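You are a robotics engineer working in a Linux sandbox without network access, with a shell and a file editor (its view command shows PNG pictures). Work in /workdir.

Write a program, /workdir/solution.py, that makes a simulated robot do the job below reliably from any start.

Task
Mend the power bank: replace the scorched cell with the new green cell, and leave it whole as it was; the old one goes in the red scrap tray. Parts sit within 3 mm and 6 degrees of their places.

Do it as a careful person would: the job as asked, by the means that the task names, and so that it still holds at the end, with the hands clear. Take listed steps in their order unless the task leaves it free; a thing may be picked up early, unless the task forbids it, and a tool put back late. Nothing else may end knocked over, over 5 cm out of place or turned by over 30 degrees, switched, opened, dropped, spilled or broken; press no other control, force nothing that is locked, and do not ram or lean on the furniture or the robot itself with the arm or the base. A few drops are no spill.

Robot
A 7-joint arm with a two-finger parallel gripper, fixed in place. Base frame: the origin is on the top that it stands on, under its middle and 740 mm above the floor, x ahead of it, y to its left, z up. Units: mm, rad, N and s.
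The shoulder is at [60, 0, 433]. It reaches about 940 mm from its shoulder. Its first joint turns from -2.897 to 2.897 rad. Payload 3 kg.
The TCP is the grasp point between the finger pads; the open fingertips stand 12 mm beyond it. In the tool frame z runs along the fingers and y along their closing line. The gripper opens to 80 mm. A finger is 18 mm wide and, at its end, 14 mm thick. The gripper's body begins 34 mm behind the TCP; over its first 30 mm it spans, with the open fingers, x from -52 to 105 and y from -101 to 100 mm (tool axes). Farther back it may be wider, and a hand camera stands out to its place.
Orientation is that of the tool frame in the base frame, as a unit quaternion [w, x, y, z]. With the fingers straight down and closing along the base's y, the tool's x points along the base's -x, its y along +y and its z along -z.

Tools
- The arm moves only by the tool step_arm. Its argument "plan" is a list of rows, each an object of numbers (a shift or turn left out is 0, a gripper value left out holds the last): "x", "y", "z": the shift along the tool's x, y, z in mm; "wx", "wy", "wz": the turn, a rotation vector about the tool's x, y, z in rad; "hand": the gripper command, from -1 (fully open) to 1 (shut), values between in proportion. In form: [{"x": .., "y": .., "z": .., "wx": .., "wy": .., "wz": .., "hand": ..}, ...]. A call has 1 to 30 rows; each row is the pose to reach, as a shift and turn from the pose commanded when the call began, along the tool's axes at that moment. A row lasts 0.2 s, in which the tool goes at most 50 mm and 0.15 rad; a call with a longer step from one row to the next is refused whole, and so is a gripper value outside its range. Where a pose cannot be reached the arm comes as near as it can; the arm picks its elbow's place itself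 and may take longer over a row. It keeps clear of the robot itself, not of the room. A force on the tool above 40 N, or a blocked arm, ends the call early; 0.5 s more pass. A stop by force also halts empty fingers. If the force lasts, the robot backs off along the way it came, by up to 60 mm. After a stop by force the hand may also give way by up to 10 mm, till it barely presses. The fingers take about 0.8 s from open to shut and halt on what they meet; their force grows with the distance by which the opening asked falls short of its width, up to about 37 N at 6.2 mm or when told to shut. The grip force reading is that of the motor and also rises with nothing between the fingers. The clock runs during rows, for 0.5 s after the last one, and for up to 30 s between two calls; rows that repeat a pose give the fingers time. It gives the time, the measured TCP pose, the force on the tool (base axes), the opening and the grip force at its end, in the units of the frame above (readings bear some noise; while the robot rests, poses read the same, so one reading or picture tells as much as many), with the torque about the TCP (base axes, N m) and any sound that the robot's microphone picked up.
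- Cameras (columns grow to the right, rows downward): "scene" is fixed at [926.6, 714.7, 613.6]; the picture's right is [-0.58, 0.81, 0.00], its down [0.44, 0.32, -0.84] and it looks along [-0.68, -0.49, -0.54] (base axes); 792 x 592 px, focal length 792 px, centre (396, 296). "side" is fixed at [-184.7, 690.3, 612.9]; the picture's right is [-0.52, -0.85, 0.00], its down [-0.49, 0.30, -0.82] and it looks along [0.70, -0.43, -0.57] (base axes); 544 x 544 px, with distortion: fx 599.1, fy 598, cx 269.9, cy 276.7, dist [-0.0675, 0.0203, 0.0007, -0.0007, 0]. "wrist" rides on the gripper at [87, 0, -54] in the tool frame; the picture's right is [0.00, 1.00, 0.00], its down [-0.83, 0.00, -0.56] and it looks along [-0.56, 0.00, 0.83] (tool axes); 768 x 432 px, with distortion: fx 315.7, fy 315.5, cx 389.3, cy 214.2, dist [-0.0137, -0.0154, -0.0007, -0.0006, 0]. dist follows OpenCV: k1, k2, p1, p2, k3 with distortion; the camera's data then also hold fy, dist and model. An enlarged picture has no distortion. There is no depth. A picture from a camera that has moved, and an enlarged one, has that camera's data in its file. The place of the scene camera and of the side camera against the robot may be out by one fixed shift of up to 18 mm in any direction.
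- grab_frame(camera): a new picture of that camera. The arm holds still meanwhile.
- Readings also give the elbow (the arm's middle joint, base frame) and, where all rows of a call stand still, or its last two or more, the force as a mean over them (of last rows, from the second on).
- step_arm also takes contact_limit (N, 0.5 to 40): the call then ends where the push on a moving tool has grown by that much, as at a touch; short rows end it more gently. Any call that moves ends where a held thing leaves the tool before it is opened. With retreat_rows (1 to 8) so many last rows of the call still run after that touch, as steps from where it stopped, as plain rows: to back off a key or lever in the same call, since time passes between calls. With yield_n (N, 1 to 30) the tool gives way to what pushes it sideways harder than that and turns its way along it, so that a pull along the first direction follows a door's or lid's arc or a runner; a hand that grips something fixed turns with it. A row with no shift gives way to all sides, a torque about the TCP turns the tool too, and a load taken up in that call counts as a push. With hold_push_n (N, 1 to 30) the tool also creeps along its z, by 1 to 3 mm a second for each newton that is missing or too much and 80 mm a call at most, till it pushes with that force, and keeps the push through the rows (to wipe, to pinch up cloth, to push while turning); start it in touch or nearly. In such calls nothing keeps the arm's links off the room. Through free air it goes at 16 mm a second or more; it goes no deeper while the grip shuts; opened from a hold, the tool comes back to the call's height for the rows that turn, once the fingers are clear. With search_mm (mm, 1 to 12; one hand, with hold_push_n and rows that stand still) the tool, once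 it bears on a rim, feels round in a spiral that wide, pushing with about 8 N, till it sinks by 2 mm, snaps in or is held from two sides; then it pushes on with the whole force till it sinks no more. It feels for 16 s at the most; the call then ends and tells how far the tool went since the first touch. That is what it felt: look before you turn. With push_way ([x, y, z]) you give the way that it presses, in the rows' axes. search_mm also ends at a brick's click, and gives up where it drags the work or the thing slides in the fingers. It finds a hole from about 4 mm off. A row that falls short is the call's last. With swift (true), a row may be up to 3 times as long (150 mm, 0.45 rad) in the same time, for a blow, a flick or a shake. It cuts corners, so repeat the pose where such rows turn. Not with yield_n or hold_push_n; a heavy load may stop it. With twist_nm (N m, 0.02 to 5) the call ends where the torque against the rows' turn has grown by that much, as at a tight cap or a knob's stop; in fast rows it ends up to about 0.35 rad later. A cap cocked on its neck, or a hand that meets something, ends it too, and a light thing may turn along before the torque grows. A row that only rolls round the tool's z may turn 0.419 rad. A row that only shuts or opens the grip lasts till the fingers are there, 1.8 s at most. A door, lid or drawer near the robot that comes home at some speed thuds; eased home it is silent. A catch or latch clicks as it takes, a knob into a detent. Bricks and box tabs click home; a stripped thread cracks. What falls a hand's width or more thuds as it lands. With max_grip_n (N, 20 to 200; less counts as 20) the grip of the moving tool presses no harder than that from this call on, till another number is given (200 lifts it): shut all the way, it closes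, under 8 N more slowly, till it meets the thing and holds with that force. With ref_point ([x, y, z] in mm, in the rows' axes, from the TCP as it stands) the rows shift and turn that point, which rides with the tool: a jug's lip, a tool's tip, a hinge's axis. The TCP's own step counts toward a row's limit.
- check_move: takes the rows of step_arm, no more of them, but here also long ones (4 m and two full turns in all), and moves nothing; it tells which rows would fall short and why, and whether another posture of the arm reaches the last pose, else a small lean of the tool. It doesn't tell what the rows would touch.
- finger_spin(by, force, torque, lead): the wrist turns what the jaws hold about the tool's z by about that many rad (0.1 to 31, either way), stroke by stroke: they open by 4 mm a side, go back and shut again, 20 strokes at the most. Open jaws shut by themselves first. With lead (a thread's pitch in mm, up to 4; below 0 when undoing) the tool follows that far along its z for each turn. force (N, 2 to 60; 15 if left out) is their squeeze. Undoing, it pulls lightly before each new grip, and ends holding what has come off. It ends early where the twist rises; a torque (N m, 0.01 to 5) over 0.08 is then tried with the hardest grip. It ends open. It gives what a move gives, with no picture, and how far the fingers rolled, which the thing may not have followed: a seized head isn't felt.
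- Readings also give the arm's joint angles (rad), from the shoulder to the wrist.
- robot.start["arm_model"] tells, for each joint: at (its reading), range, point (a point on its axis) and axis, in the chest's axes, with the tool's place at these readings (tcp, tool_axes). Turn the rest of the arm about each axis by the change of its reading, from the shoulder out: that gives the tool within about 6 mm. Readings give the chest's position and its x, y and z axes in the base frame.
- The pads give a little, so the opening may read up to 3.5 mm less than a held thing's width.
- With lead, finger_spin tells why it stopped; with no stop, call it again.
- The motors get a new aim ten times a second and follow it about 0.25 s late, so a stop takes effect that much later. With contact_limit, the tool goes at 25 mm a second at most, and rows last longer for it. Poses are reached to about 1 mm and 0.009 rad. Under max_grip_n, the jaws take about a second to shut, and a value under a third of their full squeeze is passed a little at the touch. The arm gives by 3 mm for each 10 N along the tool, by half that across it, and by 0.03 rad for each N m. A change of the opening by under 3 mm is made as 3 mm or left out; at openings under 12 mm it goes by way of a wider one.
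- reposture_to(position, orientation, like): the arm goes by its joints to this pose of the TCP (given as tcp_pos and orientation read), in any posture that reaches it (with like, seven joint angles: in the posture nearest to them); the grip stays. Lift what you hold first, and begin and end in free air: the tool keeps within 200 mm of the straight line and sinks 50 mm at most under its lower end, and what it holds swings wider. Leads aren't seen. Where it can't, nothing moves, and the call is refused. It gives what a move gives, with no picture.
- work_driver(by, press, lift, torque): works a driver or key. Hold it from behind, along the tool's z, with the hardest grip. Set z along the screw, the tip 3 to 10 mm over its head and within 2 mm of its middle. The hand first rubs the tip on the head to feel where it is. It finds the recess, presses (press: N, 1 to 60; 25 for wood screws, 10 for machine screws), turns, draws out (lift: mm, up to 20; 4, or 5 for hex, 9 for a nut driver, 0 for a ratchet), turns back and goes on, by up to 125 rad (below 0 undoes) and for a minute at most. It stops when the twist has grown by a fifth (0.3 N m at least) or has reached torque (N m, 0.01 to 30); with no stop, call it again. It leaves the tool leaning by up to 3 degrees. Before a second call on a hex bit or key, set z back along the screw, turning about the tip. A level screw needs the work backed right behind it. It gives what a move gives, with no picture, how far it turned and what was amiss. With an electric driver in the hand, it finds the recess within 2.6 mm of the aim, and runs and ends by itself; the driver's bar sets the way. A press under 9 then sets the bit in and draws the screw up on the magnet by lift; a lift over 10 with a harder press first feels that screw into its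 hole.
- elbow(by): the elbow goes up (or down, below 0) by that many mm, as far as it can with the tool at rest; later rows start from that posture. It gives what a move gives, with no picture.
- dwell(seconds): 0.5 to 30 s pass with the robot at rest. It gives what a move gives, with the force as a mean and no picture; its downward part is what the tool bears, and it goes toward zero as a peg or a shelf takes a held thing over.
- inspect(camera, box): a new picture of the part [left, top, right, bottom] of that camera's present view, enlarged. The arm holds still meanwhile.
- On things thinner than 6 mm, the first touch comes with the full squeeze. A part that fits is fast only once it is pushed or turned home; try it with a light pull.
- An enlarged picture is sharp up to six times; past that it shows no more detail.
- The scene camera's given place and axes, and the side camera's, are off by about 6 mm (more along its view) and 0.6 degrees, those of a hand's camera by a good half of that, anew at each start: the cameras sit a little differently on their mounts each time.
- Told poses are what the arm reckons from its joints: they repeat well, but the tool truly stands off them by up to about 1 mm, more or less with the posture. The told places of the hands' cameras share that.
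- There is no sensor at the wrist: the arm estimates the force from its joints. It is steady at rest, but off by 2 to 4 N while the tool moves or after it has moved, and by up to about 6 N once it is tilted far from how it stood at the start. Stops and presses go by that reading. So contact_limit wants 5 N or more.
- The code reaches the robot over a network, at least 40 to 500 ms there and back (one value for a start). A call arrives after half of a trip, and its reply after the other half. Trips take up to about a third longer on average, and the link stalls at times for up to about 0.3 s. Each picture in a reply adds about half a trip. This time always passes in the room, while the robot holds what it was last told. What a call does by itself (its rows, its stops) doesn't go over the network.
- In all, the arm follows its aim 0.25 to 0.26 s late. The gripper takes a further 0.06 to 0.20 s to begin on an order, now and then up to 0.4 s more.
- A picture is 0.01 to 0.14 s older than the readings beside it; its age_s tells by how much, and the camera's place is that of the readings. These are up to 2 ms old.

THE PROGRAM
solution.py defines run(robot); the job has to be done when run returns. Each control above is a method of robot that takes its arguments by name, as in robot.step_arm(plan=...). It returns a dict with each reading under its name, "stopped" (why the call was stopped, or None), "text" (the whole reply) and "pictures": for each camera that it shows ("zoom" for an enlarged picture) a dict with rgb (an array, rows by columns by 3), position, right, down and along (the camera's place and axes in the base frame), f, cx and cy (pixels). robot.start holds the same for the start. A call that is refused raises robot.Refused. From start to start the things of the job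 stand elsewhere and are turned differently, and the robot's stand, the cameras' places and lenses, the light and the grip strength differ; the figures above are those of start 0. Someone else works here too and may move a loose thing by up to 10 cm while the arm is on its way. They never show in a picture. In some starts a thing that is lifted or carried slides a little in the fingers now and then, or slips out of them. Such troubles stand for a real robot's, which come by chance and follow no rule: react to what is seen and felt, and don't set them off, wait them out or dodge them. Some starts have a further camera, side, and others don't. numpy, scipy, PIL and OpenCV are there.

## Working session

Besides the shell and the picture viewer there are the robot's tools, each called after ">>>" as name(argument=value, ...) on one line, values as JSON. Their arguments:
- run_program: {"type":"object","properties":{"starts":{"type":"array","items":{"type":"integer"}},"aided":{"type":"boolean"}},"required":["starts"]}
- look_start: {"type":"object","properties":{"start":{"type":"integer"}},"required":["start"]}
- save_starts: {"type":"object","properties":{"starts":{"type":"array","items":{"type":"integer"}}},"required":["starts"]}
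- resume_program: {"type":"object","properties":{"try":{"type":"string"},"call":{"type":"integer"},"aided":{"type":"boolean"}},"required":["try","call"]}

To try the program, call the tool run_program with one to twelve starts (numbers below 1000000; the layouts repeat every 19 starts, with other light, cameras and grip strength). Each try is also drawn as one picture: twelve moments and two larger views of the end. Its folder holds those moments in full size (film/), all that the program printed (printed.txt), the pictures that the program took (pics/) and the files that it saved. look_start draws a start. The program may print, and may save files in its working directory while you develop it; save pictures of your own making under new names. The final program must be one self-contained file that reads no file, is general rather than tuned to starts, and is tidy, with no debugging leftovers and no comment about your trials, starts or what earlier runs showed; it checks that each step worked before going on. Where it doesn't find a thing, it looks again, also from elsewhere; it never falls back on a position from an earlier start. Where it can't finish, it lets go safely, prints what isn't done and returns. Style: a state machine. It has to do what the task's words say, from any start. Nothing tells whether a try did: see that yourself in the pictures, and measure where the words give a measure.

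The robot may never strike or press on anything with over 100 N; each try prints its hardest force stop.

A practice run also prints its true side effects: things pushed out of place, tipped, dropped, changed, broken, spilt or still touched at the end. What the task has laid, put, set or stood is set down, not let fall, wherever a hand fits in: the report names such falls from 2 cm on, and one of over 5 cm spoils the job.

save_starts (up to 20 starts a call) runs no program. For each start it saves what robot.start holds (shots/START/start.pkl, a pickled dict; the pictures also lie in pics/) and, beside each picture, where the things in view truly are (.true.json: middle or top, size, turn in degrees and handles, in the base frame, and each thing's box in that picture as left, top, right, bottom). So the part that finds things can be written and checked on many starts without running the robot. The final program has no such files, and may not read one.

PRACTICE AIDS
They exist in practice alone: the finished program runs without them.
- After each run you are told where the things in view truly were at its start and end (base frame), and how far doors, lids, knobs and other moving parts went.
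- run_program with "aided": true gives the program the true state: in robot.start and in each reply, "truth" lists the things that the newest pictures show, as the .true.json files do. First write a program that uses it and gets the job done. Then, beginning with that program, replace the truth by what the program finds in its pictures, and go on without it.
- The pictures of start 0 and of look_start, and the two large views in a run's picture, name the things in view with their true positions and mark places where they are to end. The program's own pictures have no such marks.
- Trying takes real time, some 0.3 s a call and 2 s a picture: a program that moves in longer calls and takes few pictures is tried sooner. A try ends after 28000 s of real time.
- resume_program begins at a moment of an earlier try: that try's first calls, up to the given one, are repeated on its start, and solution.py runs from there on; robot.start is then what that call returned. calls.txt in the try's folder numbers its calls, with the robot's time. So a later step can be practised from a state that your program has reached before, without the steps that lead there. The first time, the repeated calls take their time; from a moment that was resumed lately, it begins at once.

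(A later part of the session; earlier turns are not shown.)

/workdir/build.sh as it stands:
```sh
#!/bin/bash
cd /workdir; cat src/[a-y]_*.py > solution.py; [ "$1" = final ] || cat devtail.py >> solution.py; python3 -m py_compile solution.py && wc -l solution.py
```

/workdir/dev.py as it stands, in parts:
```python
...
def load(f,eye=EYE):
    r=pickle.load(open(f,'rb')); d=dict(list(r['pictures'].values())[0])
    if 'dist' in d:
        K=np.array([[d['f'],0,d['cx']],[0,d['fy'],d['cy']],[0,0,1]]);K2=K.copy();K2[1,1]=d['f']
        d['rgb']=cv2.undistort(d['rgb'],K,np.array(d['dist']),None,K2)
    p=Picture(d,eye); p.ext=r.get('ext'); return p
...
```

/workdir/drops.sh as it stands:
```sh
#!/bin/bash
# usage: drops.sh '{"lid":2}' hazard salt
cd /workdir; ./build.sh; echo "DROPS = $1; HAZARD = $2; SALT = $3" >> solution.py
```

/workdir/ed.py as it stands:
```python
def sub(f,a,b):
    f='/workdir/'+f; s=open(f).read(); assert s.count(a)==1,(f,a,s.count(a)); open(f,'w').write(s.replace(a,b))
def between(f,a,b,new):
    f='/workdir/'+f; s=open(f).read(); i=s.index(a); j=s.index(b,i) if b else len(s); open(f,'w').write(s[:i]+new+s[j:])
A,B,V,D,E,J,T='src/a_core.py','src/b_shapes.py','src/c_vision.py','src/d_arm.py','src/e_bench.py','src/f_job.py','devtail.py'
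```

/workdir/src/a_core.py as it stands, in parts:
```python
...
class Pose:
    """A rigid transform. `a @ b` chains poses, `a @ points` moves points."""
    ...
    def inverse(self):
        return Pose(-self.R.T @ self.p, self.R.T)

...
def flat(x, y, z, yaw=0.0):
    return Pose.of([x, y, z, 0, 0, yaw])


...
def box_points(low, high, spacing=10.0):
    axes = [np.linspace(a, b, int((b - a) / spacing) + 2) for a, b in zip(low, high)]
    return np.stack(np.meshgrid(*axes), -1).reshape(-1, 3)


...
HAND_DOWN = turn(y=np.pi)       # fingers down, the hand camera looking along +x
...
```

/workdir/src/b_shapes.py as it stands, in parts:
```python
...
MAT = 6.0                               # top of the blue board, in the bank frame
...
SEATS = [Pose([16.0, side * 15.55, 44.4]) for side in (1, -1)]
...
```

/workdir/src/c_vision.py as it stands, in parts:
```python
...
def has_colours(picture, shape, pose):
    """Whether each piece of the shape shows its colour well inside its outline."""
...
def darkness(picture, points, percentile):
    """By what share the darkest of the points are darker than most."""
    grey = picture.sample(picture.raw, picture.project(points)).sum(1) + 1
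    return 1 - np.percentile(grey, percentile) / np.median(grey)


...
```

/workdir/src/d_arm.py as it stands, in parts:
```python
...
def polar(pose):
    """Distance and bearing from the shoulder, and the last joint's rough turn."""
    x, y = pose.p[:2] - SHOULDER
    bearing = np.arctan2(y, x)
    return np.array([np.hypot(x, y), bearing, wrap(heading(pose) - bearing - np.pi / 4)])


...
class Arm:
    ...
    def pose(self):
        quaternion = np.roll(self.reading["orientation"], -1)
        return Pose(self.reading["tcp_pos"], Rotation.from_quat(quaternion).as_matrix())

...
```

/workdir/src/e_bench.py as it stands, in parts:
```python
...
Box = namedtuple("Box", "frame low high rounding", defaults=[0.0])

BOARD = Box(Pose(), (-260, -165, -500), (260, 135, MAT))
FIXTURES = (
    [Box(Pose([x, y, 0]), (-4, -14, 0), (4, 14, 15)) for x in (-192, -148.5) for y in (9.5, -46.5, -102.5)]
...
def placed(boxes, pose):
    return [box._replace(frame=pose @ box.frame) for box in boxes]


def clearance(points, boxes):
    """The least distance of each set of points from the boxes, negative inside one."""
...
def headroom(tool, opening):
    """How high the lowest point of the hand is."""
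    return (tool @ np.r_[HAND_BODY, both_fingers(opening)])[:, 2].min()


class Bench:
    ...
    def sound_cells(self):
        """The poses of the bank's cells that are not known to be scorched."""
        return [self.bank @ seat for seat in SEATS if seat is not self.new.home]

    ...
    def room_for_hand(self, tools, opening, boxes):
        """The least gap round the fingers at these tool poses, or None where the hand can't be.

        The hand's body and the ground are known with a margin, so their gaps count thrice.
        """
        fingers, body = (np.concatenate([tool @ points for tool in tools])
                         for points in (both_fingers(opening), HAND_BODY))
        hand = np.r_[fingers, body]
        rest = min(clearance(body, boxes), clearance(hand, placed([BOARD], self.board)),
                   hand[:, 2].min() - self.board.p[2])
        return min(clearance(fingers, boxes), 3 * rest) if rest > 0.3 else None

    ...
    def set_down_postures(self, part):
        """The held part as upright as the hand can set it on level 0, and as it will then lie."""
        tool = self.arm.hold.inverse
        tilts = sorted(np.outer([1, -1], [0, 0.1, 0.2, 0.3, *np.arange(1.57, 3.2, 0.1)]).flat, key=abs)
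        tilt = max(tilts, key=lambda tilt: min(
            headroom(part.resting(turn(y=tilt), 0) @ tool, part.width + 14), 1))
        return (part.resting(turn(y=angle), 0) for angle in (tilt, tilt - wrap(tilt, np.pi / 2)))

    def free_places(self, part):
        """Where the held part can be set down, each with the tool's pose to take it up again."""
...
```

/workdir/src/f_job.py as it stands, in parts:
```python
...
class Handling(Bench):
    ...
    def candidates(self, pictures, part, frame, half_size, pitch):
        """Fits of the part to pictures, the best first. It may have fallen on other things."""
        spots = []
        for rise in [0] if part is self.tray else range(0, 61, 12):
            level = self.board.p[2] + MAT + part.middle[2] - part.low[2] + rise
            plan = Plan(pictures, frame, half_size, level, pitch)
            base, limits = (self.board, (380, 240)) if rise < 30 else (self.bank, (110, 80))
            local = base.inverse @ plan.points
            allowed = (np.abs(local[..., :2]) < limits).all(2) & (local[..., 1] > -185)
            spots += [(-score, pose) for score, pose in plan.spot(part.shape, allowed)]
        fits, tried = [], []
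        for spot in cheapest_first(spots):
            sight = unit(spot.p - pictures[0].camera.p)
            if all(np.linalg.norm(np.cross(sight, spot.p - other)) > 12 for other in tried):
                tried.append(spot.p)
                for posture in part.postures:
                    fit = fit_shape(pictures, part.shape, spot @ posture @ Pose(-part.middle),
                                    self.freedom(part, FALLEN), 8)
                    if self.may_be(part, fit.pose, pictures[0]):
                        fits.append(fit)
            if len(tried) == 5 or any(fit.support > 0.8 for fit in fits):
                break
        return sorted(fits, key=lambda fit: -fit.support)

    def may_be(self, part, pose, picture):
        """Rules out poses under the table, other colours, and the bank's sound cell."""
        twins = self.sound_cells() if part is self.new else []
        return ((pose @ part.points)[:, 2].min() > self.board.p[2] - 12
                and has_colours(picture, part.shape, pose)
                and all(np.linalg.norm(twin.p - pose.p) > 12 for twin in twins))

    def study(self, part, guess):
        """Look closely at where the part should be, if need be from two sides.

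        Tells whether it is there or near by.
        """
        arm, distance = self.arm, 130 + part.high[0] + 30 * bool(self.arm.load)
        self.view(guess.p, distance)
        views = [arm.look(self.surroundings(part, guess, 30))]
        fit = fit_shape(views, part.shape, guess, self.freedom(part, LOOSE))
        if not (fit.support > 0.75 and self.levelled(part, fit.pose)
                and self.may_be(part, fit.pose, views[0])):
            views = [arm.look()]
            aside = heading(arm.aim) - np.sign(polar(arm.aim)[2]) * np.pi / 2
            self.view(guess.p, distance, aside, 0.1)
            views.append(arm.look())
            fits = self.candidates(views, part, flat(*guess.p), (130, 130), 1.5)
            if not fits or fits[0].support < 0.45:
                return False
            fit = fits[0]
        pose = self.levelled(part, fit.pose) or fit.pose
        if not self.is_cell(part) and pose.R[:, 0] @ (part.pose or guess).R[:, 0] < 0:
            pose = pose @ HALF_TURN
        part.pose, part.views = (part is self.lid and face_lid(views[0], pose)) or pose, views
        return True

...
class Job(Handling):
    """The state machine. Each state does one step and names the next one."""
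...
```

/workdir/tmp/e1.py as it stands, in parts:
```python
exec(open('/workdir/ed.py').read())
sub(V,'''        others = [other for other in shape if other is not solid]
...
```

```bash
cd /workdir && grep -v "   step" runs/023_start1/log.txt | cut -c1-170 | awk '/^\[13[0-9]\]/{f=1} /^\[17[0-9]\]/{f=0} f' | head -90
```

```text
[130]   fit orange [130, 124, 127] [6.2, 0.51, 59.63, -0.08, 0.51, 0.33] sup 0.94
[130]  grasp strap
[138]  measure_hold
[139]    TRUTH {'cell strap': ([503.0, -176.0, 71.0], 135.0, 0)}
[139]   fit orange [139] [5.02, 1.27, 78.22, 0.01, 0.59, 0.43] sup 0.95
[139]   hold [ 0.44 -0.82  3.3 ] [ 0.13  0.04 -0.1 ]
[139]  park
[139]  carry
[141] DROP strap row 1 of 8
[141] SETBACK the strap has left the fingers
[141]  back_off
[142] REMOVE_STRAP
[142]  find strap
[142]  study strap
[145]    TRUTH {'cell strap': ([479.0, -152.0, 50.0], -47.0, 171)}
[145]   fit orange [145] [-85.54, -8.13, 75.72, 0.04, 0.23, 0.18] sup 0.00
[149]   fit orange [146, 149] [-27.81, 0.03, 47.93, 8.09, -0.62, 174.95] sup 0.86
[149]   fit orange [146, 149] [-33.99, -0.58, 39.7, 145.99, 82.34, -34.61] sup 0.36
[149]   fit orange [146, 149] [-18.11, 1.58, 38.43, -12.84, -85.41, -169.99] sup 0.12
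[149]   fit orange [146, 149] [-27.68, -0.84, 41.66, 171.69, -3.91, -4.48] sup 0.68
[149]   fit orange [146, 149] [-27.78, 0.05, 47.88, 8.22, -0.5, 174.9] sup 0.86
[149]   fit orange [146, 149] [-27.74, 0.02, 47.92, 7.87, -1.0, 174.93] sup 0.86
[149]   found strap [-27.81, 0.03, 47.93, -8.09, 0.62, -5.05]
[149]  find_bank
[152]   fit not blue [152] [0.32, -0.62, 0.0, 0.0, 0.0, 0.01] sup 1.00
[152]  find strap
[152]  study strap
[155]   fit orange [155] [-28.7, 0.29, 48.97, -9.87, 0.49, -2.47] sup 0.99
[159]   fit orange [156, 159] [-29.01, 0.04, 47.71, 8.17, 6.18, 178.62] sup 0.83
[159]   fit orange [156, 159] [-30.74, 0.06, 47.67, 11.02, 34.71, -175.92] sup 0.80
[159]   fit orange [156, 159] [-20.91, -0.24, 44.15, -25.83, -85.0, -155.97] sup 0.36
[159]   fit orange [156, 159] [-28.44, -0.88, 41.45, 172.03, -4.48, -1.6] sup 0.68
[159]   fit orange [156, 159] [-29.01, 0.05, 47.7, 8.25, 6.18, 178.61] sup 0.83
[159]   fit orange [156, 159] [-29.01, 0.03, 47.71, 8.11, 6.17, 178.62] sup 0.83
[159]   found strap [-29.01, 0.04, 47.71, -8.17, -6.18, -1.38]
[159]  take strap
[159]  approach strap
[161]   grip [0.   0.   3.6  0.   3.14 0.  ] [47. 60.  0.]
[161]  confirm strap
[162]   fit orange [162, 156, 159] [-28.86, 0.21, 47.73, -8.96, -3.47, -1.78] sup 0.58
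[162]  grasp strap
```

```bash
cd /workdir && grep -v "   step" runs/023_start1/log.txt | cut -c1-170 | awk '/^\[162\]/{f=1} /^\[20[0-9]\]/{f=0} f' | head -40
cat > tmp/e2.py <<'E'
exec(open('/workdir/ed.py').read())
between(J,'''    def may_be(self''','''    def study(self''','''    def may_be(self, part, pose, pictures):
        """Rules out sunken poses, other colours, the bank's sound cell and a top with a hole."""
        depth = -clearance(pose @ part.points, placed([BOARD, TABLE], self.board))
        twins = self.sound_cells() if part is self.new else []
        top = pose @ box_points((-5, -12, 0), (5, 12, 0), 1)
        holed = part is self.strap and pose.tilt < 1 and darkness(pictures[0], top, 1) > 0.55
        return (depth < (5 if len(pictures) > 1 else 18) and not holed
                and has_colours(pictures[0], part.shape, pose)
                and all(np.linalg.norm(twin.p - pose.p) > 12 for twin in twins))

''')
sub(J,"self.may_be(part, fit.pose, pictures[0])","self.may_be(part, fit.pose, pictures)")
sub(J,"self.may_be(part, fit.pose, views[0])","self.may_be(part, fit.pose, views)")
sub(E,'''BOARD = Box(Pose(), (-260, -165, -500), (260, 135, MAT))
''','''TABLE = Box(Pose(), (-900, -900, -500), (900, 900, 0))
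BOARD = Box(Pose(), (-260, -165, -500), (260, 135, MAT))
''')
sub(E,'''        hand = np.r_[fingers, body]
        rest = min(clearance(body, boxes), clearance(hand, placed([BOARD], self.board)),
                   hand[:, 2].min() - self.board.p[2])
''','''        ground = placed([BOARD, TABLE], self.board)
        rest = min(clearance(body, boxes + ground), clearance(fingers, ground))
''')
E
python3 tmp/e2.py; ./drops.sh '{"strap":1}' 0.2 1
```

```text
[162]   fit orange [162, 156, 159] [-28.86, 0.21, 47.73, -8.96, -3.47, -1.78] sup 0.58
[162]  grasp strap
[176]  measure_hold
[177]    TRUTH {'cell strap': ([478.0, -150.0, 63.0], -46.0, 171), 'clamped power bank': ([498.0, -173.0, 29.0], 135.0, 0)}
[177]   fit orange [177] [-31.73, 1.6, 61.11, -9.01, -0.15, -1.3] sup 0.77
[177]   hold [ 0.81 -0.67  4.42] [ 0.18  3.12 -0.12]
[177]  park
[177]  carry
[179]  measure_hold
[180]    TRUTH {'cell strap': ([414.0, -107.0, 61.0], -45.0, 180)}
[180]   fit orange [180] [-107.38, -12.39, 59.24, -0.19, 0.12, -0.44] sup 0.76
[180]   hold [ 0.85 -0.82  3.94] [0.09 3.15 0.  ]
[180]   carry -> True [-108.0, -12.0, 21.7, 0.0, 0.0, 0.0]
[180]  set_down
[186]  confirm strap
[187]    TRUTH {'cell strap': ([414.0, -106.0, 14.0], -45.0, 180)}
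[187]   fit orange [187] [-107.71, -12.49, 12.29, 0.02, 0.73, -0.27] sup 0.83
[187] SCRAP_OLD_CELL
[187]  find scrap tray
[187]  study scrap tray
[190]   fit red [190] [-185.22, 84.96, 5.7, -0.27, -0.54, -0.0] sup 1.00
[190]   found scrap tray [-185.22, 84.96, 6.0, 0.0, 0.0, -0.0]
[190]  draw_old_cell
[190]  approach scorched cell
[192]   grip [-4.    3.48  8.62 -0.    3.08 -0.6 ] [17.  22.5  1.5]
[192]  sight_bank
[193]   fit not blue [193] [0.26, 0.0, 0.0, 0.0, 0.0, 0.08] sup 1.00
[197]  grasp scorched cell
1640 solution.py
```

```bash
cd /workdir && awk '/^\[162\]/{f=1} /^\[177\]/{f=0} f' runs/023_start1/log.txt | cut -c1-200
```

```text
[162]   fit orange [162, 156, 159] [-28.86, 0.21, 47.73, -8.96, -3.47, -1.78] sup 0.58
[162]  grasp strap
[163]    step 1  t 166.3 [479.3, -143.6, 94.5] F [0.3, 0.5, -1.2] T [-0.14, 0.06, 0.07] w 59.8 
[164]    step 2  t 167.3 [478.8, -149.3, 62.5] F [0.6, -0.3, -0.5] T [-0.01, -0.03, 0.13] w 59.8 
[165]    step 5 {'contact_limit': 7} t 169.2 [478.3, -151.4, 52.1] F [0.0, -0.2, -0.6] T [-0.05, 0.06, 0.15] w 59.8 ["stopped in row 5: the force on the tool changed by as much as was asked; the comma
[166]    step 2  t 170.2 [478.5, -151.1, 51.9] F [1.6, -0.6, 3.5] T [0.06, -0.02, 0.1] w 59.8 
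[167]    step 1  t 171.0 [478.5, -151.1, 51.9] F [1.5, -0.6, 3.5] T [0.05, -0.01, 0.08] w 59.8 
[168]    step 1  t 171.7 [478.6, -151.2, 51.8] F [-0.4, 0.7, 6.7] T [0.14, 0.0, 0.12] w 59.5 
[169]    step 1  t 172.5 [478.5, -151.3, 51.8] F [1.1, 1.2, 6.3] T [0.15, -0.03, 0.13] w 60.0 
[170]    step 1  t 173.2 [478.4, -151.2, 51.7] F [1.5, -0.5, 8.3] T [0.17, -0.06, 0.06] w 59.8 
[171]    step 1  t 174.0 [478.5, -151.1, 51.6] F [0.6, -0.5, 11.1] T [0.24, -0.12, 0.08] w 59.5 
[172]    step 1  t 174.8 [478.3, -151.2, 51.6] F [2.5, -0.2, 10.5] T [0.23, -0.11, 0.05] w 59.8 
[173]    step 1  t 176.4 [479.4, -149.3, 51.4] F [6.6, 3.7, 10.5] T [0.03, -0.08, -0.01] w 47.2 
[174]    step 2  t 177.4 [479.4, -149.3, 51.4] F [1.5, -0.2, 9.4] T [0.07, -0.1, 0.03] w 47.2 
[175]    step 8  t 179.6 [477.2, -148.2, 58.9] F [0.3, -0.5, -0.7] T [-0.11, 0.04, -0.11] w 47.2 
[176]    step 2  t 180.5 [477.1, -149.0, 64.8] F [0.6, -0.1, -0.5] T [-0.08, 0.1, -0.06] w 47.2 
[176]  measure_hold
```

>>> run_program(starts=[0,2,4,5,6,10], aided=true)

```text
start 0: the program ran to its end; ended at 476 s after 397 calls; force stops 0; side effects: none; picture: runs/024_start0/film.png
truly, at the start (base frame, mm): green cell middle [235.0, 282.0, 15.0], turned 173.0 degrees; power bank lid middle [475.0, 280.0, 49.0], turned -180.0 degrees; red scrap tray top [290.0, 365.0, 10.0], turned -180.0 degrees; scrap tray middle [290.0, 365.0, 19.0], turned -180.0 degrees; clamped power bank middle [475.0, 280.0, 29.0], turned -180.0 degrees
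truly, at the end (base frame, mm): green cell middle [491.0, 265.0, 45.0], turned -180.0 degrees; green cell middle [235.0, 282.0, 15.0], turned 173.0 degrees; cell strap middle [446.0, 262.0, 47.0], turned 121.0 degrees; power bank lid middle [643.0, 303.0, 20.0], turned 180.0 degrees; scorched cell middle [490.0, 296.0, 45.0], turned 180.0 degrees; red scrap tray top [290.0, 365.0, 10.0], turned -180.0 degrees; clamped power bank middle [475.0, 280.0, 29.0], turned -180.0 degrees; blue job board middle [475.0, 265.0, 9.0], turned -180.0 degrees; scrap tray middle [290.0, 365.0, 19.0], turned -180.0 degrees; power bank leaflet middle [397.0, -27.0, 133.0], turned 171.0 degrees
While taking off the strap: the strap has left the fingers.
While taking off the strap: the fingers met something on the way to the strap.
While taking off the strap: the fingers met something on the way to the strap.
While taking off the strap: the fingers met something on the way to the strap.
While taking off the strap: the fingers met something on the way to the strap.
While taking off the strap: the fingers met something on the way to the strap.
While taking off the strap: the fingers met something on the way to the strap.
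While taking off the strap: the fingers met something on the way to the strap.
While taking off the strap: the fingers met something on the way to the strap.
While taking off the strap: the fingers met something on the way to the strap.
While taking off the strap: the fingers met something on the way to the strap.
While taking off the strap: the fingers met something on the way to the strap.
While taking off the strap: the fingers met something on the way to the strap.
While taking off the strap: the fingers met something on the way to the strap.
Not done: taking off the strap; putting the scorched cell in the scrap tray; putting in the new cell; putting the strap back; putting the lid back; checking the result

start 2: the program ran to its end; ended at 344 s after 914 calls; force stops 0; side effects: none; picture: runs/024_start2/film.png
truly, at the start (base frame, mm): green cell middle [214.0, 267.0, 15.0], turned -85.0 degrees; power bank lid middle [425.0, 280.0, 49.0], turned -180.0 degrees; red scrap tray top [240.0, 365.0, 10.0], turned -180.0 degrees; power bank leaflet middle [401.0, -27.0, 133.0], turned 172.0 degrees; clamped power bank middle [425.0, 280.0, 29.0], turned -180.0 degrees; blue job board middle [425.0, 265.0, 9.0], turned -180.0 degrees; scrap tray middle [240.0, 365.0, 19.0], turned -180.0 degrees
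truly, at the end (base frame, mm): green cell middle [441.0, 264.0, 45.0], turned -180.0 degrees; green cell middle [442.0, 296.0, 45.0], turned 180.0 degrees; cell strap middle [484.0, 371.0, 14.0], turned -134.0 degrees; power bank lid middle [592.0, 304.0, 20.0], turned -180.0 degrees; scorched cell middle [239.0, 363.0, 19.0], turned -180.0 degrees; red scrap tray top [240.0, 365.0, 10.0], turned 180.0 degrees; clamped power bank middle [425.0, 280.0, 29.0], turned 180.0 degrees; blue job board middle [425.0, 265.0, 9.0], turned 180.0 degrees; scrap tray middle [240.0, 365.0, 19.0], turned 180.0 degrees; power bank leaflet middle [401.0, -27.0, 133.0], turned 172.0 degrees
While taking off the strap: the strap has left the fingers.
While taking off the strap: the strap is not where it was expected.
While putting the strap back: there is no way to grip the strap.
While putting the strap back: there is no place for the strap.
While putting the strap back: there is no place for the strap.
While putting the strap back: there is no place for the strap.
While putting the strap back: there is no place for the strap.
While putting the strap back: there is no place for the strap.
While putting the strap back: there is no place for the strap.
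While putting the strap back: there is no place for the strap.
While putting the strap back: there is no place for the strap.
While putting the strap back: there is no place for the strap.
While putting the strap back: there is no place for the strap.
While putting the strap back: there is no place for the strap.
While putting the strap back: there is no place for the strap.
While putting the strap back: there is no place for the strap.
Not done: putting the strap back; putting the lid back; checking the result

start 4: the program ran to its end; ended at 370 s after 296 calls; force stops 0; side effects: none; picture: runs/024_start4/film.png
truly, at the start (base frame, mm): green cell middle [303.0, -61.0, 15.0], turned 24.0 degrees; power bank lid middle [499.0, -173.0, 49.0], turned 135.0 degrees; red scrap tray top [428.0, 18.0, 10.0], turned 135.0 degrees; scrap tray middle [428.0, 18.0, 19.0], turned 135.0 degrees; clamped power bank middle [499.0, -173.0, 29.0], turned 135.0 degrees
truly, at the end (base frame, mm): green cell middle [521.0, -173.0, 45.0], turned 135.0 degrees; power bank lid middle [499.0, -173.0, 49.0], turned 135.0 degrees; scorched cell middle [426.0, 18.0, 19.0], turned 135.0 degrees; red scrap tray top [428.0, 18.0, 10.0], turned 135.0 degrees; clamped power bank middle [499.0, -173.0, 29.0], turned 135.0 degrees; blue job board middle [488.0, -184.0, 9.0], turned 135.0 degrees; scrap tray middle [428.0, 18.0, 19.0], turned 135.0 degrees; power bank leaflet middle [279.0, -404.0, 133.0], turned 129.0 degrees
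While taking off the strap: the strap has left the fingers.
While putting the lid back: the lid catches on the way down.
The power bank is mended and the scorched cell is in the scrap tray.

start 5: the program ran to its end; ended at 304 s after 272 calls; force stops 0; side effects: none; picture: runs/024_start5/film.png
truly, at the start (base frame, mm): green cell middle [241.0, 280.0, 15.0], turned 134.0 degrees; power bank lid middle [475.0, 280.0, 49.0], turned -180.0 degrees; red scrap tray top [290.0, 365.0, 10.0], turned -180.0 degrees; clamped power bank middle [475.0, 280.0, 29.0], turned -180.0 degrees; blue job board middle [475.0, 265.0, 9.0], turned -180.0 degrees; scrap tray middle [290.0, 365.0, 19.0], turned -180.0 degrees
truly, at the end (base frame, mm): green cell middle [491.0, 295.0, 45.0], turned -180.0 degrees; power bank lid middle [475.0, 280.0, 49.0], turned -180.0 degrees; scorched cell middle [290.0, 363.0, 19.0], turned -180.0 degrees; red scrap tray top [290.0, 365.0, 10.0], turned -180.0 degrees; clamped power bank middle [475.0, 280.0, 29.0], turned -180.0 degrees; blue job board middle [475.0, 265.0, 9.0], turned -180.0 degrees; scrap tray middle [290.0, 365.0, 19.0], turned -180.0 degrees; power bank leaflet middle [585.0, -38.0, 133.0], turned 172.0 degrees
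While taking off the strap: the strap has left the fingers.
The power bank is mended and the scorched cell is in the scrap tray.

start 6: the program ran to its end; ended at 185 s after 124 calls; force stops 0; side effects: none; picture: runs/024_start6/film.png
truly, at the start (base frame, mm): green cell middle [278.0, 209.0, 15.0], turned 162.0 degrees; power bank lid middle [475.0, 280.0, 49.0], turned -180.0 degrees; red scrap tray top [290.0, 365.0, 10.0], turned -180.0 degrees; clamped power bank middle [475.0, 280.0, 29.0], turned -180.0 degrees; blue job board middle [475.0, 265.0, 9.0], turned -180.0 degrees; scrap tray middle [290.0, 365.0, 19.0], turned -180.0 degrees; power bank leaflet middle [515.0, -20.0, 133.0], turned -180.0 degrees
truly, at the end (base frame, mm): green cell middle [491.0, 265.0, 45.0], turned -180.0 degrees; green cell middle [278.0, 209.0, 15.0], turned 162.0 degrees; cell strap middle [427.0, 280.0, 53.0], turned -4.0 degrees; power bank lid middle [644.0, 304.0, 20.0], turned 180.0 degrees; scorched cell middle [491.0, 296.0, 45.0], turned -180.0 degrees; red scrap tray top [290.0, 365.0, 10.0], turned -180.0 degrees; clamped power bank middle [475.0, 280.0, 29.0], turned -180.0 degrees; blue job board middle [475.0, 265.0, 9.0], turned -180.0 degrees; scrap tray middle [290.0, 365.0, 19.0], turned -180.0 degrees; power bank leaflet middle [515.0, -20.0, 133.0], turned -180.0 degrees
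While taking off the strap: the strap has left the fingers.
While taking off the strap: there is no place for the strap.
While taking off the strap: there is no place for the strap.
While taking off the strap: there is no place for the strap.
While taking off the strap: there is no place for the strap.
While taking off the strap: there is no place for the strap.
While taking off the strap: there is no place for the strap.
While taking off the strap: there is no place for the strap.
While taking off the strap: there is no place for the strap.
While taking off the strap: there is no place for the strap.
While taking off the strap: there is no place for the strap.
While taking off the strap: there is no place for the strap.
While taking off the strap: there is no place for the strap.
While taking off the strap: there is no place for the strap.
Not done: taking off the strap; putting the scorched cell in the scrap tray; putting in the new cell; putting the strap back; putting the lid back; checking the result

start 10: the program ran to its end; ended at 312 s after 257 calls; force stops 0; side effects: none; picture: runs/024_start10/film.png
truly, at the start (base frame, mm): green cell middle [247.0, 254.0, 15.0], turned 16.0 degrees; power bank lid middle [475.0, 280.0, 49.0], turned -180.0 degrees; red scrap tray top [290.0, 365.0, 10.0], turned -180.0 degrees; power bank leaflet middle [539.0, -22.0, 133.0], turned -175.0 degrees; clamped power bank middle [475.0, 280.0, 29.0], turned -180.0 degrees; blue job board middle [475.0, 265.0, 9.0], turned -180.0 degrees; scrap tray middle [290.0, 365.0, 19.0], turned -180.0 degrees
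truly, at the end (base frame, mm): green cell middle [491.0, 295.0, 45.0], turned 180.0 degrees; power bank lid middle [475.0, 280.0, 49.0], turned -180.0 degrees; scorched cell middle [291.0, 362.0, 19.0], turned 180.0 degrees; red scrap tray top [290.0, 365.0, 10.0], turned -180.0 degrees; clamped power bank middle [475.0, 280.0, 29.0], turned -180.0 degrees; blue job board middle [475.0, 265.0, 9.0], turned -180.0 degrees; scrap tray middle [290.0, 365.0, 19.0], turned -180.0 degrees; power bank leaflet middle [539.0, -22.0, 133.0], turned -175.0 degrees
While taking off the strap: the strap has left the fingers.
The power bank is mended and the scorched cell is in the scrap tray.
```

```bash
cd /workdir && lg(){ grep -v "   step\|   check" runs/$1/log.txt | cut -c1-150 | awk '/DROP/{f=1} f' | head -$2; }; lg 024_start0 42; echo; awk '/DROP/{f=1} f' runs/024_start0/log.txt | grep -A5 " grasp strap" | head -14 | cut -c1-160; echo; lg 024_start6 50
```

```text
[76] DROP strap row 3 of 9
[76] SETBACK the strap has left the fingers
[76]  back_off
[77] REMOVE_STRAP
[77]  find strap
[77]  study strap
[80]   fit orange [80] [-108.09, -12.13, 74.72, -0.19, -0.22, 0.01] sup 0.00
[81]    TRUTH {'cell strap': ([446.0, 262.0, 47.0], 157.0, 90)}
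[84]   fit orange [81, 84] [-20.07, -16.16, 46.65, -9.4, -37.09, -179.17] sup 0.00
[84]   fit orange [81, 84] [-27.07, -18.56, 46.59, 157.06, 89.54, -31.59] sup 0.00
[84]   fit orange [81, 84] [-21.12, -19.67, 46.9, 24.42, -89.46, 146.9] sup 0.00
[84]   fit orange [81, 84] [-17.85, -15.72, 29.41, 179.7, -11.44, -8.77] sup 0.00
[84]   fit orange [81, 84] [-16.19, -15.53, 38.74, 2.7, -34.62, 168.77] sup 0.00
[84]   fit orange [81, 84] [-21.73, -19.82, 48.35, -30.29, -29.27, -157.95] sup 0.00
[84]   fit orange [81, 84] [-6.05, -1.87, 21.4, -3.46, -25.76, 174.45] sup 0.00
[84]   fit orange [81, 84] [-10.23, -1.89, 18.03, 4.46, 76.9, 175.31] sup 0.00
[84]   fit orange [81, 84] [-4.18, -2.93, 16.54, 179.03, -76.96, -7.72] sup 0.00
[84]   fit orange [81, 84] [3.32, 0.49, -3.63, -176.5, -23.8, -8.35] sup 0.00
[84]   fit orange [81, 84] [-3.17, 4.16, 16.87, 15.23, -20.71, 158.23] sup 0.00
[84]   fit orange [81, 84] [-6.11, -3.12, 20.97, -13.12, -23.86, -177.07] sup 0.00
[84]   fit orange [81, 84] [-40.09, -23.39, 73.75, 0.16, 4.9, 171.33] sup 0.00
[84]   fit orange [81, 84] [-44.7, -25.64, 75.73, 14.27, 66.01, -178.52] sup 0.00
[84]   fit orange [81, 84] [-22.14, -20.39, 48.83, 54.15, -87.85, 116.49] sup 0.00
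[84]   fit orange [81, 84] [-38.81, -26.4, 65.77, 168.22, -11.22, -12.47] sup 0.00
[84]   fit orange [81, 84] [-38.55, -25.52, 79.74, 21.0, -12.94, 167.26] sup 0.00
[84]   fit orange [81, 84] [-40.48, -29.38, 85.49, -29.43, -15.82, 173.56] sup 0.00
[87]   fit orange [87] [-21.23, -19.8, 35.14, 2.14, -9.48, 170.03] sup 0.57
[87]   fit orange [87] [-25.72, -13.57, 28.6, 5.15, 82.58, 157.61] sup 0.38
[87]   fit orange [87] [-14.19, -18.6, 27.73, -114.97, -83.92, -71.8] sup 0.78
[87]   fit orange [87] [-18.66, -20.35, 19.57, 179.43, -2.06, -9.09] sup 0.53
[87]   fit orange [87] [-19.74, -13.66, 32.73, 15.18, -4.59, 164.81] sup 0.48
[87]   fit orange [87] [-20.5, -21.35, 33.34, -12.68, -13.1, 178.28] sup 0.55
[87]   fit orange [87] [-14.62, -26.1, 20.76, -0.27, 0.75, 1.43] sup 0.22
[87]   fit orange [87] [-10.97, -28.5, 12.94, 147.03, 84.29, 139.35] sup 0.43
[87]   fit orange [87] [-20.48, -34.69, 14.82, 69.27, -85.72, -60.24] sup 0.26
[87]   fit orange [87] [-16.29, -35.1, 5.72, 173.93, 1.77, 172.77] sup 0.34
[87]   fit orange [87] [-15.35, -34.89, 21.07, 19.28, -3.89, 12.12] sup 0.28
[87]   fit orange [87] [-15.47, -28.19, 20.67, -26.64, 0.26, 0.16] sup 0.24
[87]   fit orange [87] [-19.69, -9.74, 33.73, 1.6, -2.11, 170.83] sup 0.39
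[87]   fit orange [87] [-25.21, -5.42, 27.3, -7.58, 82.08, 161.28] sup 0.21
[87]   fit orange [87] [-13.02, -11.23, 28.06, -106.21, -86.59, -80.95] sup 0.52
[87]   fit orange [87] [-16.43, -9.04, 18.15, -179.39, -2.27, -8.4] sup 0.41

[107]  grasp strap
[108]    step 1  t 132.3 [476.5, 258.1, 95.9] F [1.9, -1.9, -0.6] T [0.05, 0.4, -0.15] w 56.3 
[109]    step 2  t 133.5 [458.6, 261.9, 69.7] F [1.9, -2.3, -1.1] T [-0.01, 0.24, -0.21] w 56.3 
[110]    step 5 {'contact_limit': 7} t 134.8 [458.4, 262.2, 68.7] F [-0.4, -2.5, -0.5] T [-0.11, 0.13, -0.17] w 56.3 ["stopped in row 3: the force on the tool c
[110] SETBACK the fingers met something on the way to the strap
[110]  back_off
--
[132]  grasp strap
[133]    step 2  t 164.4 [457.4, 261.6, 70.9] F [-0.3, -1.6, -0.6] T [-0.04, 0.08, -0.15] w 56.3 
[134]    step 5 {'contact_limit': 7} t 165.8 [456.7, 262.3, 69.1] F [2.1, -2.1, -0.4] T [0.04, 0.41, -0.1] w 56.3 ["stopped in row 3: the force on the tool chan
[134] SETBACK the fingers met something on the way to the strap
[134]  back_off
[135]    step 2  t 166.9 [464.6, 260.5, 82.3] F [0.7, -1.4, -2.3] T [0.03, 0.24, -0.04] w 56.3 
--

[82] DROP strap row 2 of 9
[82] SETBACK the strap has left the fingers
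[82]  back_off
[83] REMOVE_STRAP
[83]  find strap
[83]  study strap
[86]    TRUTH {'cell strap': ([445.0, 280.0, 52.0], -6.0, 167)}
[86]   fit orange [86] [-85.7, -8.23, 75.78, -0.07, 0.29, 0.32] sup 0.00
[90]   fit orange [87, 90] [-31.02, -0.3, 50.8, 0.52, -2.09, 174.7] sup 0.91
[90]   fit orange [87, 90] [-38.49, 0.34, 49.08, 177.58, 86.44, -7.62] sup 0.44
[90]   fit orange [87, 90] [-19.52, 2.33, 35.4, -146.26, -85.77, -41.79] sup 0.22
[90]   fit orange [87, 90] [-31.42, -0.28, 44.13, 179.1, 6.71, -5.5] sup 0.90
[90]   fit orange [87, 90] [-30.96, -0.25, 50.63, 1.38, -2.01, 174.4] sup 0.90
[90]   fit orange [87, 90] [-31.05, -0.32, 50.79, 0.24, -1.52, 174.8] sup 0.90
[90]   found strap [-31.02, -0.3, 50.8, -0.52, 2.09, -5.3]
[90]  find_bank
[93]   fit not blue [93] [0.18, -0.23, 0.0, 0.0, 0.0, -0.02] sup 1.00
[93]  find strap
[93]  study strap
[96]   fit orange [96] [-30.71, 0.1, 52.63, -3.54, 1.2, -5.72] sup 0.96
[100]   fit orange [97, 100] [-30.32, -0.3, 49.99, 0.57, -10.38, 174.53] sup 0.73
[100]   fit orange [97, 100] [-36.86, 0.48, 52.55, 5.27, 72.42, 179.38] sup 0.49
[100]   fit orange [97, 100] [-23.0, -0.87, 44.84, -42.6, -79.78, -142.7] sup 0.34
[100]   fit orange [97, 100] [-31.52, -0.26, 43.83, 179.29, 11.35, -5.52] sup 0.91
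[100]   fit orange [97, 100] [-30.31, -0.29, 49.96, 0.72, -10.51, 174.49] sup 0.73
[100]   fit orange [97, 100] [-31.31, -0.45, 49.61, -1.52, 11.25, 174.19] sup 0.82
[100]   found strap [-31.52, -0.26, 43.83, 179.29, 11.35, -5.52]
[100]  take strap
[100]  approach strap
[103]   grip [-6.57  0.   -9.64  0.    1.05  0.  ] [47.   56.    6.68]
[103]  confirm strap
[104]   fit orange [104, 97, 100] [-31.52, -0.21, 43.96, 179.14, 13.03, -5.61] sup 0.91
[104]  grasp strap
[112]  measure_hold
[113]    TRUTH {'cell strap': ([446.0, 280.0, 70.0], -6.0, 167)}
[113]   fit orange [113] [-31.23, -0.81, 61.78, 179.03, 14.54, -5.75] sup 1.00
[113]   hold [-4.69  0.08 10.56] [-179.67   61.66 -179.62]
[113]  park
[113] SETBACK there is no place for the strap
[113]  back_off
[114] REMOVE_STRAP
[114]  park
[114] SETBACK there is no place for the strap
[114]  back_off
[115] REMOVE_STRAP
[115]  park
[115] SETBACK there is no place for the strap
[115]  back_off
[116] REMOVE_STRAP
[116]  park
```

```bash
cd /workdir && lg(){ grep -v "   step\|   check\|  fit " runs/$1/log.txt | cut -c1-150 | awk '/DROP/{f=1} f' | grep -i "strap\|grip\|hold\|SETB\|carry" | head -$2; }; lg 024_start2 60; grep "   check" runs/024_start2/log.txt | sed -n '5,8p' | cut -c1-200
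```

```text
[76] DROP strap row 0 of 9
[76] SETBACK the strap has left the fingers
[77] REMOVE_STRAP
[77]  find strap
[77]  study strap
[81]    TRUTH {'cell strap': ([456.0, 280.0, 54.0], 174.0, 0)}
[87]  study strap
[94]   found strap [31.92, -0.22, 55.12, 179.8, -12.84, -6.2]
[97]  find strap
[97]  study strap
[104]   found strap [31.12, 0.11, 57.25, 174.14, 1.21, -6.65]
[104]  take strap
[104]  approach strap
[106]   grip [ -3.3    0.   -11.74   0.98   0.     2.99] [47.   56.    7.52]
[106]  confirm strap
[107]  grasp strap
[115]  measure_hold
[116]    TRUTH {'cell strap': ([456.0, 280.0, 72.0], 174.0, 0)}
[116]   hold [ 4.21 -0.93 11.58] [-179.78   34.32    0.08]
[116]  carry
[120]  measure_hold
[121]    TRUTH {'cell strap': ([498.0, 386.0, 48.0], 45.0, 51)}
[121]   hold [ 2.61 -0.47 11.78] [-179.89   34.74    0.04]
[121]   carry -> True [72.0, 108.0, 11.8, 180.0, 49.94, -135.0]
[127]  confirm strap
[128]    TRUTH {'cell strap': ([485.0, 373.0, 14.0], -135.0, 180)}
[128] SETBACK the strap is not where it was expected
[129] REMOVE_STRAP
[129]  find strap
[129]  study strap
[136]   found strap [59.79, 93.14, 5.92, -179.06, 1.3, -135.02]
[139]  find strap
[139]  study strap
[146]   found strap [59.39, 92.98, 5.78, 179.49, -2.61, -134.89]
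[151]   grip [-4.    3.48  8.62 -0.    3.08 -0.6 ] [17.  22.5  1.5]
[164]  measure_hold
[165]   hold [-4.52 -0.68 10.51] [0.   0.64 0.16]
[165]  carry
[167]  measure_hold
[168]   hold [-5.46 -1.11 10.9 ] [0.   0.43 0.08]
[168]   carry -> True [-184.7, 85.05, 19.2, 0.0, 0.0, 0.0]
[183]   grip [-9.    0.    7.    0.    3.14  0.  ] [17.   32.    0.25]
[194]  measure_hold
[195]   hold [-9.66  0.06  8.95] [ 0.   -0.12  0.12]
[195]  carry
[198]  measure_hold
[199]   hold [-10.78  -0.51  10.62] [0.   3.16 0.32]
[199]   carry -> True [16.39, 14.91, 44.4, -22.0, 0.0, 0.04]
[199]  carry
[201]  measure_hold
[202]   hold [-11.58  -0.62  10.31] [-0.    2.94  0.16]
[202]   carry -> True [-36.0, 96.0, 15.22, 0.0, 0.0, -45.0]
[213]   grip [-4.    0.    7.    0.    3.14  0.  ] [17. 32.  0.]
[222]  measure_hold
[223]   hold [-4.45 -0.44  9.01] [0.   0.07 0.1 ]
[223]  carry
[225]  measure_hold
[226]   hold [-3.32 -0.43  9.17] [0.   0.2  0.13]
[226]   carry -> True [16.39, 14.91, 44.4, -22.0, 0.0, 0.04]
[238] FIT_STRAP
[272]    check would fall short: row 12, 13 (row 12: joint 2 at its end (1 is at the shoulder); short by 4.0 mm and 0.524 rad; no clear posture reaches the last pose
[273]    check would fall short: row 13, 14 (row 13: joint 2 at its end (1 is at the shoulder); short by 4.0 mm and 0.524 rad; no clear posture reaches the last pose
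[274]    check would fall short: row 12, 13 (row 12: joint 2 at its end (1 is at the shoulder); short by 3.0 mm and 0.436 rad; no clear posture reaches the last pose
[275]    check would fall short: row 13, 14 (row 13: joint 2 at its end (1 is at the shoulder); short by 3.0 mm and 0.436 rad; no clear posture reaches the last pose
```

```bash
cd /workdir && cat > mock.py <<'E'
exec(open('/workdir/dev.py').read())
import re
class FakeRobot:
    class Refused(Exception): pass
    def __init__(s): s.start=pickle.load(open(sorted(glob.glob('/workdir/shots/*/start.pkl'))[0],'rb'))
    def check_move(s,plan): return {'text':'ok'}
def mock(run):
    j=Job(FakeRobot())
    cal=[l for l in open(f'/workdir/runs/{run}/log.txt') if ' cal ' in l][-1]
    v=[float(x) for x in re.findall(r'-?\d+\.?\d*(?:e-?\d+)?',cal.split('cal')[1])]
    j.board=j.bank=flat(*v[6:9],np.radians(v[9]))
    j.old.home=j.new.home=SEATS[0]; j.old.pose=j.bank@SEATS[0]
    j.tray.pose=j.board@flat(-185,85,6); j.lid.pose=j.board@flat(168,24,33); j.new.pose=j.board@flat(-200,-70,15.2)
    return j
def eul(p,*a): return Pose(p,Rotation.from_euler('xyz',a,degrees=True).as_matrix())
def six(j,p):
    p=j.board.inverse@p; return np.r_[p.p,np.degrees(Rotation.from_matrix(p.R).as_euler('xyz'))].round(1)
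E
cat > tmp/t4.py <<'E'
exec(open('/workdir/mock.py').read())
j=mock('024_start6'); a=j.arm; a.load=j.strap; j.strap.width=47
a.hold=eul([-4.69,.08,10.56],-179.67,61.66,-179.62)@HAND_DOWN.inverse
a.hold=Pose([-4.69,.08,10.56],a.hold.R)
P=j.board@eul([-31.23,-0.81,61.78],179.03,14.54,-5.75)
a.aim=P@a.hold.inverse; print(six(j,a.aim),np.degrees(polar(a.aim)))
posture,lying=j.set_down_postures(j.strap); print(posture.six,lying.six)
t=posture@a.hold.inverse; print(t.six,headroom(t,61))
o=j.free_places(j.strap); print(len(o))
E
python3 tmp/t4.py; grep -v "   step\|   check" runs/024_start2/log.txt | cut -c1-150 | awk '/DROP/{f=1} f' | sed -n 5,60p | grep -v "sup 0.[0-5]"; grep -v "   step\|   check" runs/024_start2/log.txt | cut -c1-150 | awk '/FIT_STRAP/{f=1} f' | grep -v "  fit" | head -30
```

```text
[-35.7  -0.1  72.4 178.7 -47.1  -4.4] [27097.635    36.333    94.238]
[0.    0.    7.762 0.    1.67  0.   ] [0.    0.    7.85  0.    1.571 0.   ]
[-8.396 -0.058 15.701 -0.001  2.746 -0.004] 1.020969327487487
0
[77]  find strap
[77]  study strap
[81]    TRUTH {'cell strap': ([456.0, 280.0, 54.0], 174.0, 0)}
[87]   fit orange [87] [29.02, -1.44, 67.49, -0.68, -10.23, 173.82] sup 0.89
[87]   fit orange [87] [27.74, -1.07, 61.65, 1.52, 69.12, 174.54] sup 0.76
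[87]   fit orange [87] [33.77, -1.72, 59.6, -177.12, -74.04, -7.91] sup 0.78
[87]   fit orange [87] [29.9, -1.37, 59.46, -178.77, -16.3, -6.29] sup 0.89
[87]   fit orange [87] [29.05, -1.26, 67.45, 0.81, -9.94, 172.72] sup 0.89
[87]   fit orange [87] [28.57, -1.95, 68.24, -6.37, -10.52, 177.99] sup 0.88
[87]  study strap
[90]   fit orange [90] [31.12, -0.54, 62.84, -0.84, -4.84, 173.89] sup 1.00
[94]   fit orange [91, 94] [31.31, -0.13, 62.36, 0.22, -5.13, 173.75] sup 0.95
[94]   fit orange [91, 94] [29.1, -0.17, 61.65, -0.52, 36.18, 173.6] sup 0.92
[94]   fit orange [91, 94] [31.92, -0.22, 55.12, 179.8, -12.84, -6.2] sup 0.95
[94]   fit orange [91, 94] [30.89, -0.04, 62.18, 0.49, 0.84, 173.66] sup 0.94
[94]   fit orange [91, 94] [30.91, -0.07, 62.14, 0.1, 0.77, 173.77] sup 0.94
[94]   found strap [31.92, -0.22, 55.12, 179.8, -12.84, -6.2]
[94]  find_bank
[97]   fit not blue [97] [-0.25, -0.17, 0.0, 0.0, 0.0, -0.05] sup 0.99
[97]  find strap
[97]  study strap
[100]   fit orange [100] [32.35, 0.21, 56.34, 179.33, -12.24, -6.2] sup 1.00
[104]   fit orange [101, 104] [31.33, 0.81, 63.78, 6.58, -1.19, 173.31] sup 0.89
[104]   fit orange [101, 104] [31.12, 0.11, 57.25, 174.14, 1.21, -6.65] sup 0.90
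[104]   fit orange [101, 104] [31.34, 0.89, 64.04, 7.41, -1.2, 173.27] sup 0.89
[104]   fit orange [101, 104] [31.33, 0.76, 63.62, 6.06, -1.23, 173.32] sup 0.89
[104]   found strap [31.12, 0.11, 57.25, 174.14, 1.21, -6.65]
[104]  take strap
[104]  approach strap
[106]   grip [ -3.3    0.   -11.74   0.98   0.     2.99] [47.   56.    7.52]
[106]  confirm strap
[107]   fit orange [107, 101, 104] [31.22, 0.2, 55.4, 179.89, 0.59, -6.35] sup 0.72
[107]  grasp strap
[115]  measure_hold
[238] FIT_STRAP
[238]  find strap
[238]  study strap
[245]   found strap [59.52, 93.17, 5.64, -177.61, 0.2, -135.96]
[245]  take strap
[245]  approach strap
[245] SETBACK there is no way to grip the strap
[245]  back_off
[246] FIT_STRAP
[246]  find strap
[246]  study strap
[253]   found strap [59.49, 93.21, 5.75, 179.83, -2.39, -135.01]
[253]  take strap
[253]  approach strap
[256]   grip [ -6.73   0.   -14.01  -0.11  -0.     3.14] [47.   56.    9.64]
[256]  confirm strap
[257]  grasp strap
[266]  measure_hold
[267]    TRUTH {'cell strap': ([485.0, 372.0, 52.0], -134.0, 176)}
[267]   hold [-8.06  1.24 14.89] [179.97  -7.57  -0.67]
[267]  park
[267]  carry
[269]   carry -> False [24.0, 84.0, 10.68, -180.0, 38.48, 90.0]
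[269]  carry
[271]   carry -> False [-12.0, 84.0, 10.68, -180.0, 38.48, 90.0]
[271]  carry
[273]   carry -> False [60.0, 84.0, 10.68, -180.0, 38.48, 90.0]
[273]  carry
[275]   carry -> False [-48.0, 84.0, 10.68, -180.0, 38.48, 90.0]
[275]  carry
```

```bash
cd /workdir && cat > tmp/t5.py <<'E'
exec(open('/workdir/mock.py').read())
r=FakeRobot(); m=r.start['arm_model']; print(m)
E
python3 tmp/t5.py; grep "   check" runs/024_start2/log.txt | cut -c1-200 | sed 's/^\[[0-9]*\]//' | sort | uniq -c | sort -rn | head -12; grep "carry -> F" runs/024_start2/log.txt | head -42 | cut -c18-100 | awk '{print $NF}' | sort | uniq -c
```

```text
{'at': [1.18438, 0.10228, 0.02897, 2.25706, -0.00419, 0.78278, 1.21667], 'range': [[-2.86234, 2.86234], [-1.72788, 1.72788], [-2.86234, 2.86234], [0.10472, 3.03687], [-2.86234, 2.86234], [-0.57596, 3.12414], [-3.64774, 2.07694]], 'point': [[60.0, 0.0, 0.0], [60.0, 0.0, 0.0], [72.1, 29.9, 314.4], [100.9, 106.7, 306.0], [215.5, 415.4, 91.8], [215.5, 415.4, 91.8], [246.0, 497.9, -15.2]], 'axis': [[0.0, 0.0, 1.0], [-0.9263, 0.3769, 0.0], [0.0384, 0.0945, 0.9948], [-0.9367, 0.35, 0.003], [0.2448, 0.6612, -0.7092], [-0.9378, 0.3472, 0.0], [-0.0001, -0.0003, -1.0]], 'slides': [False, False, False, False, False, False, False], 'tcp': [246.0, 497.9, -115.2], 'tool_axes': [[-1.0, 0.0005, 0.0001], [0.0005, 1.0, -0.0003], [-0.0001, -0.0003, -1.0]]}
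     31     check would fall short: row 9, 10 (row 9: joint 2, 5 at its end (1 is at the shoulder); short by 5.0 mm and 0.506 rad; no clear posture reaches the last pos
     31     check would fall short: row 7, 11, 12, 13 (row 7: the arm is stretched; short by 29.0 mm and 0.0 rad; no clear posture reaches the last pose from here)
     31     check would fall short: row 6, 7, 8, 9, 10, 11, 12, 13, 14 (row 6: the arm is stretched; short by 9.0 mm and 0.14 rad; no clear posture reaches the last pos
     31     check would fall short: row 12, 13, 14 (row 12: joint 2 at its end (1 is at the shoulder); short by 5.0 mm and 0.646 rad; no clear posture reaches the last 
     31     check would fall short: row 12, 13 (row 12: joint 2 at its end (1 is at the shoulder); short by 5.0 mm and 0.716 rad; no clear posture reaches the last pose
     31     check would fall short: row 12, 13 (row 12: joint 2 at its end (1 is at the shoulder); short by 5.0 mm and 0.559 rad; no clear posture reaches the last pose
     31     check would fall short: row 12, 13 (row 12: joint 2 at its end (1 is at the shoulder); short by 4.0 mm and 0.646 rad; no clear posture reaches the last pose
     31     check would fall short: row 12, 13 (row 12: joint 2 at its end (1 is at the shoulder); short by 4.0 mm and 0.524 rad; no clear posture reaches the last pose
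     31     check would fall short: row 12, 13 (row 12: joint 2 at its end (1 is at the shoulder); short by 3.0 mm and 0.506 rad; no clear posture reaches the last pose
     31     check would fall short: row 11, 12, 13, 14 (row 11: joint 2 at its end (1 is at the shoulder); short by 3.0 mm and 0.244 rad; no clear posture reaches the l
     31     check would fall short: row 10, 11 (row 10: joint 2, 5 at its end (1 is at the shoulder); short by 3.0 mm and 0.314 rad; no clear posture reaches the last p
     30     check would fall short: row 7, 8, 9, 10, 11, 12, 13, 14, 15 (row 7: the arm is stretched; short by 19.0 mm and 0.384 rad; no clear posture reaches the last 
      6 -0.0]
      4 -180.0]
      2 -45.0]
      4 135.0]
      8 45.0]
     18 90.0]
```

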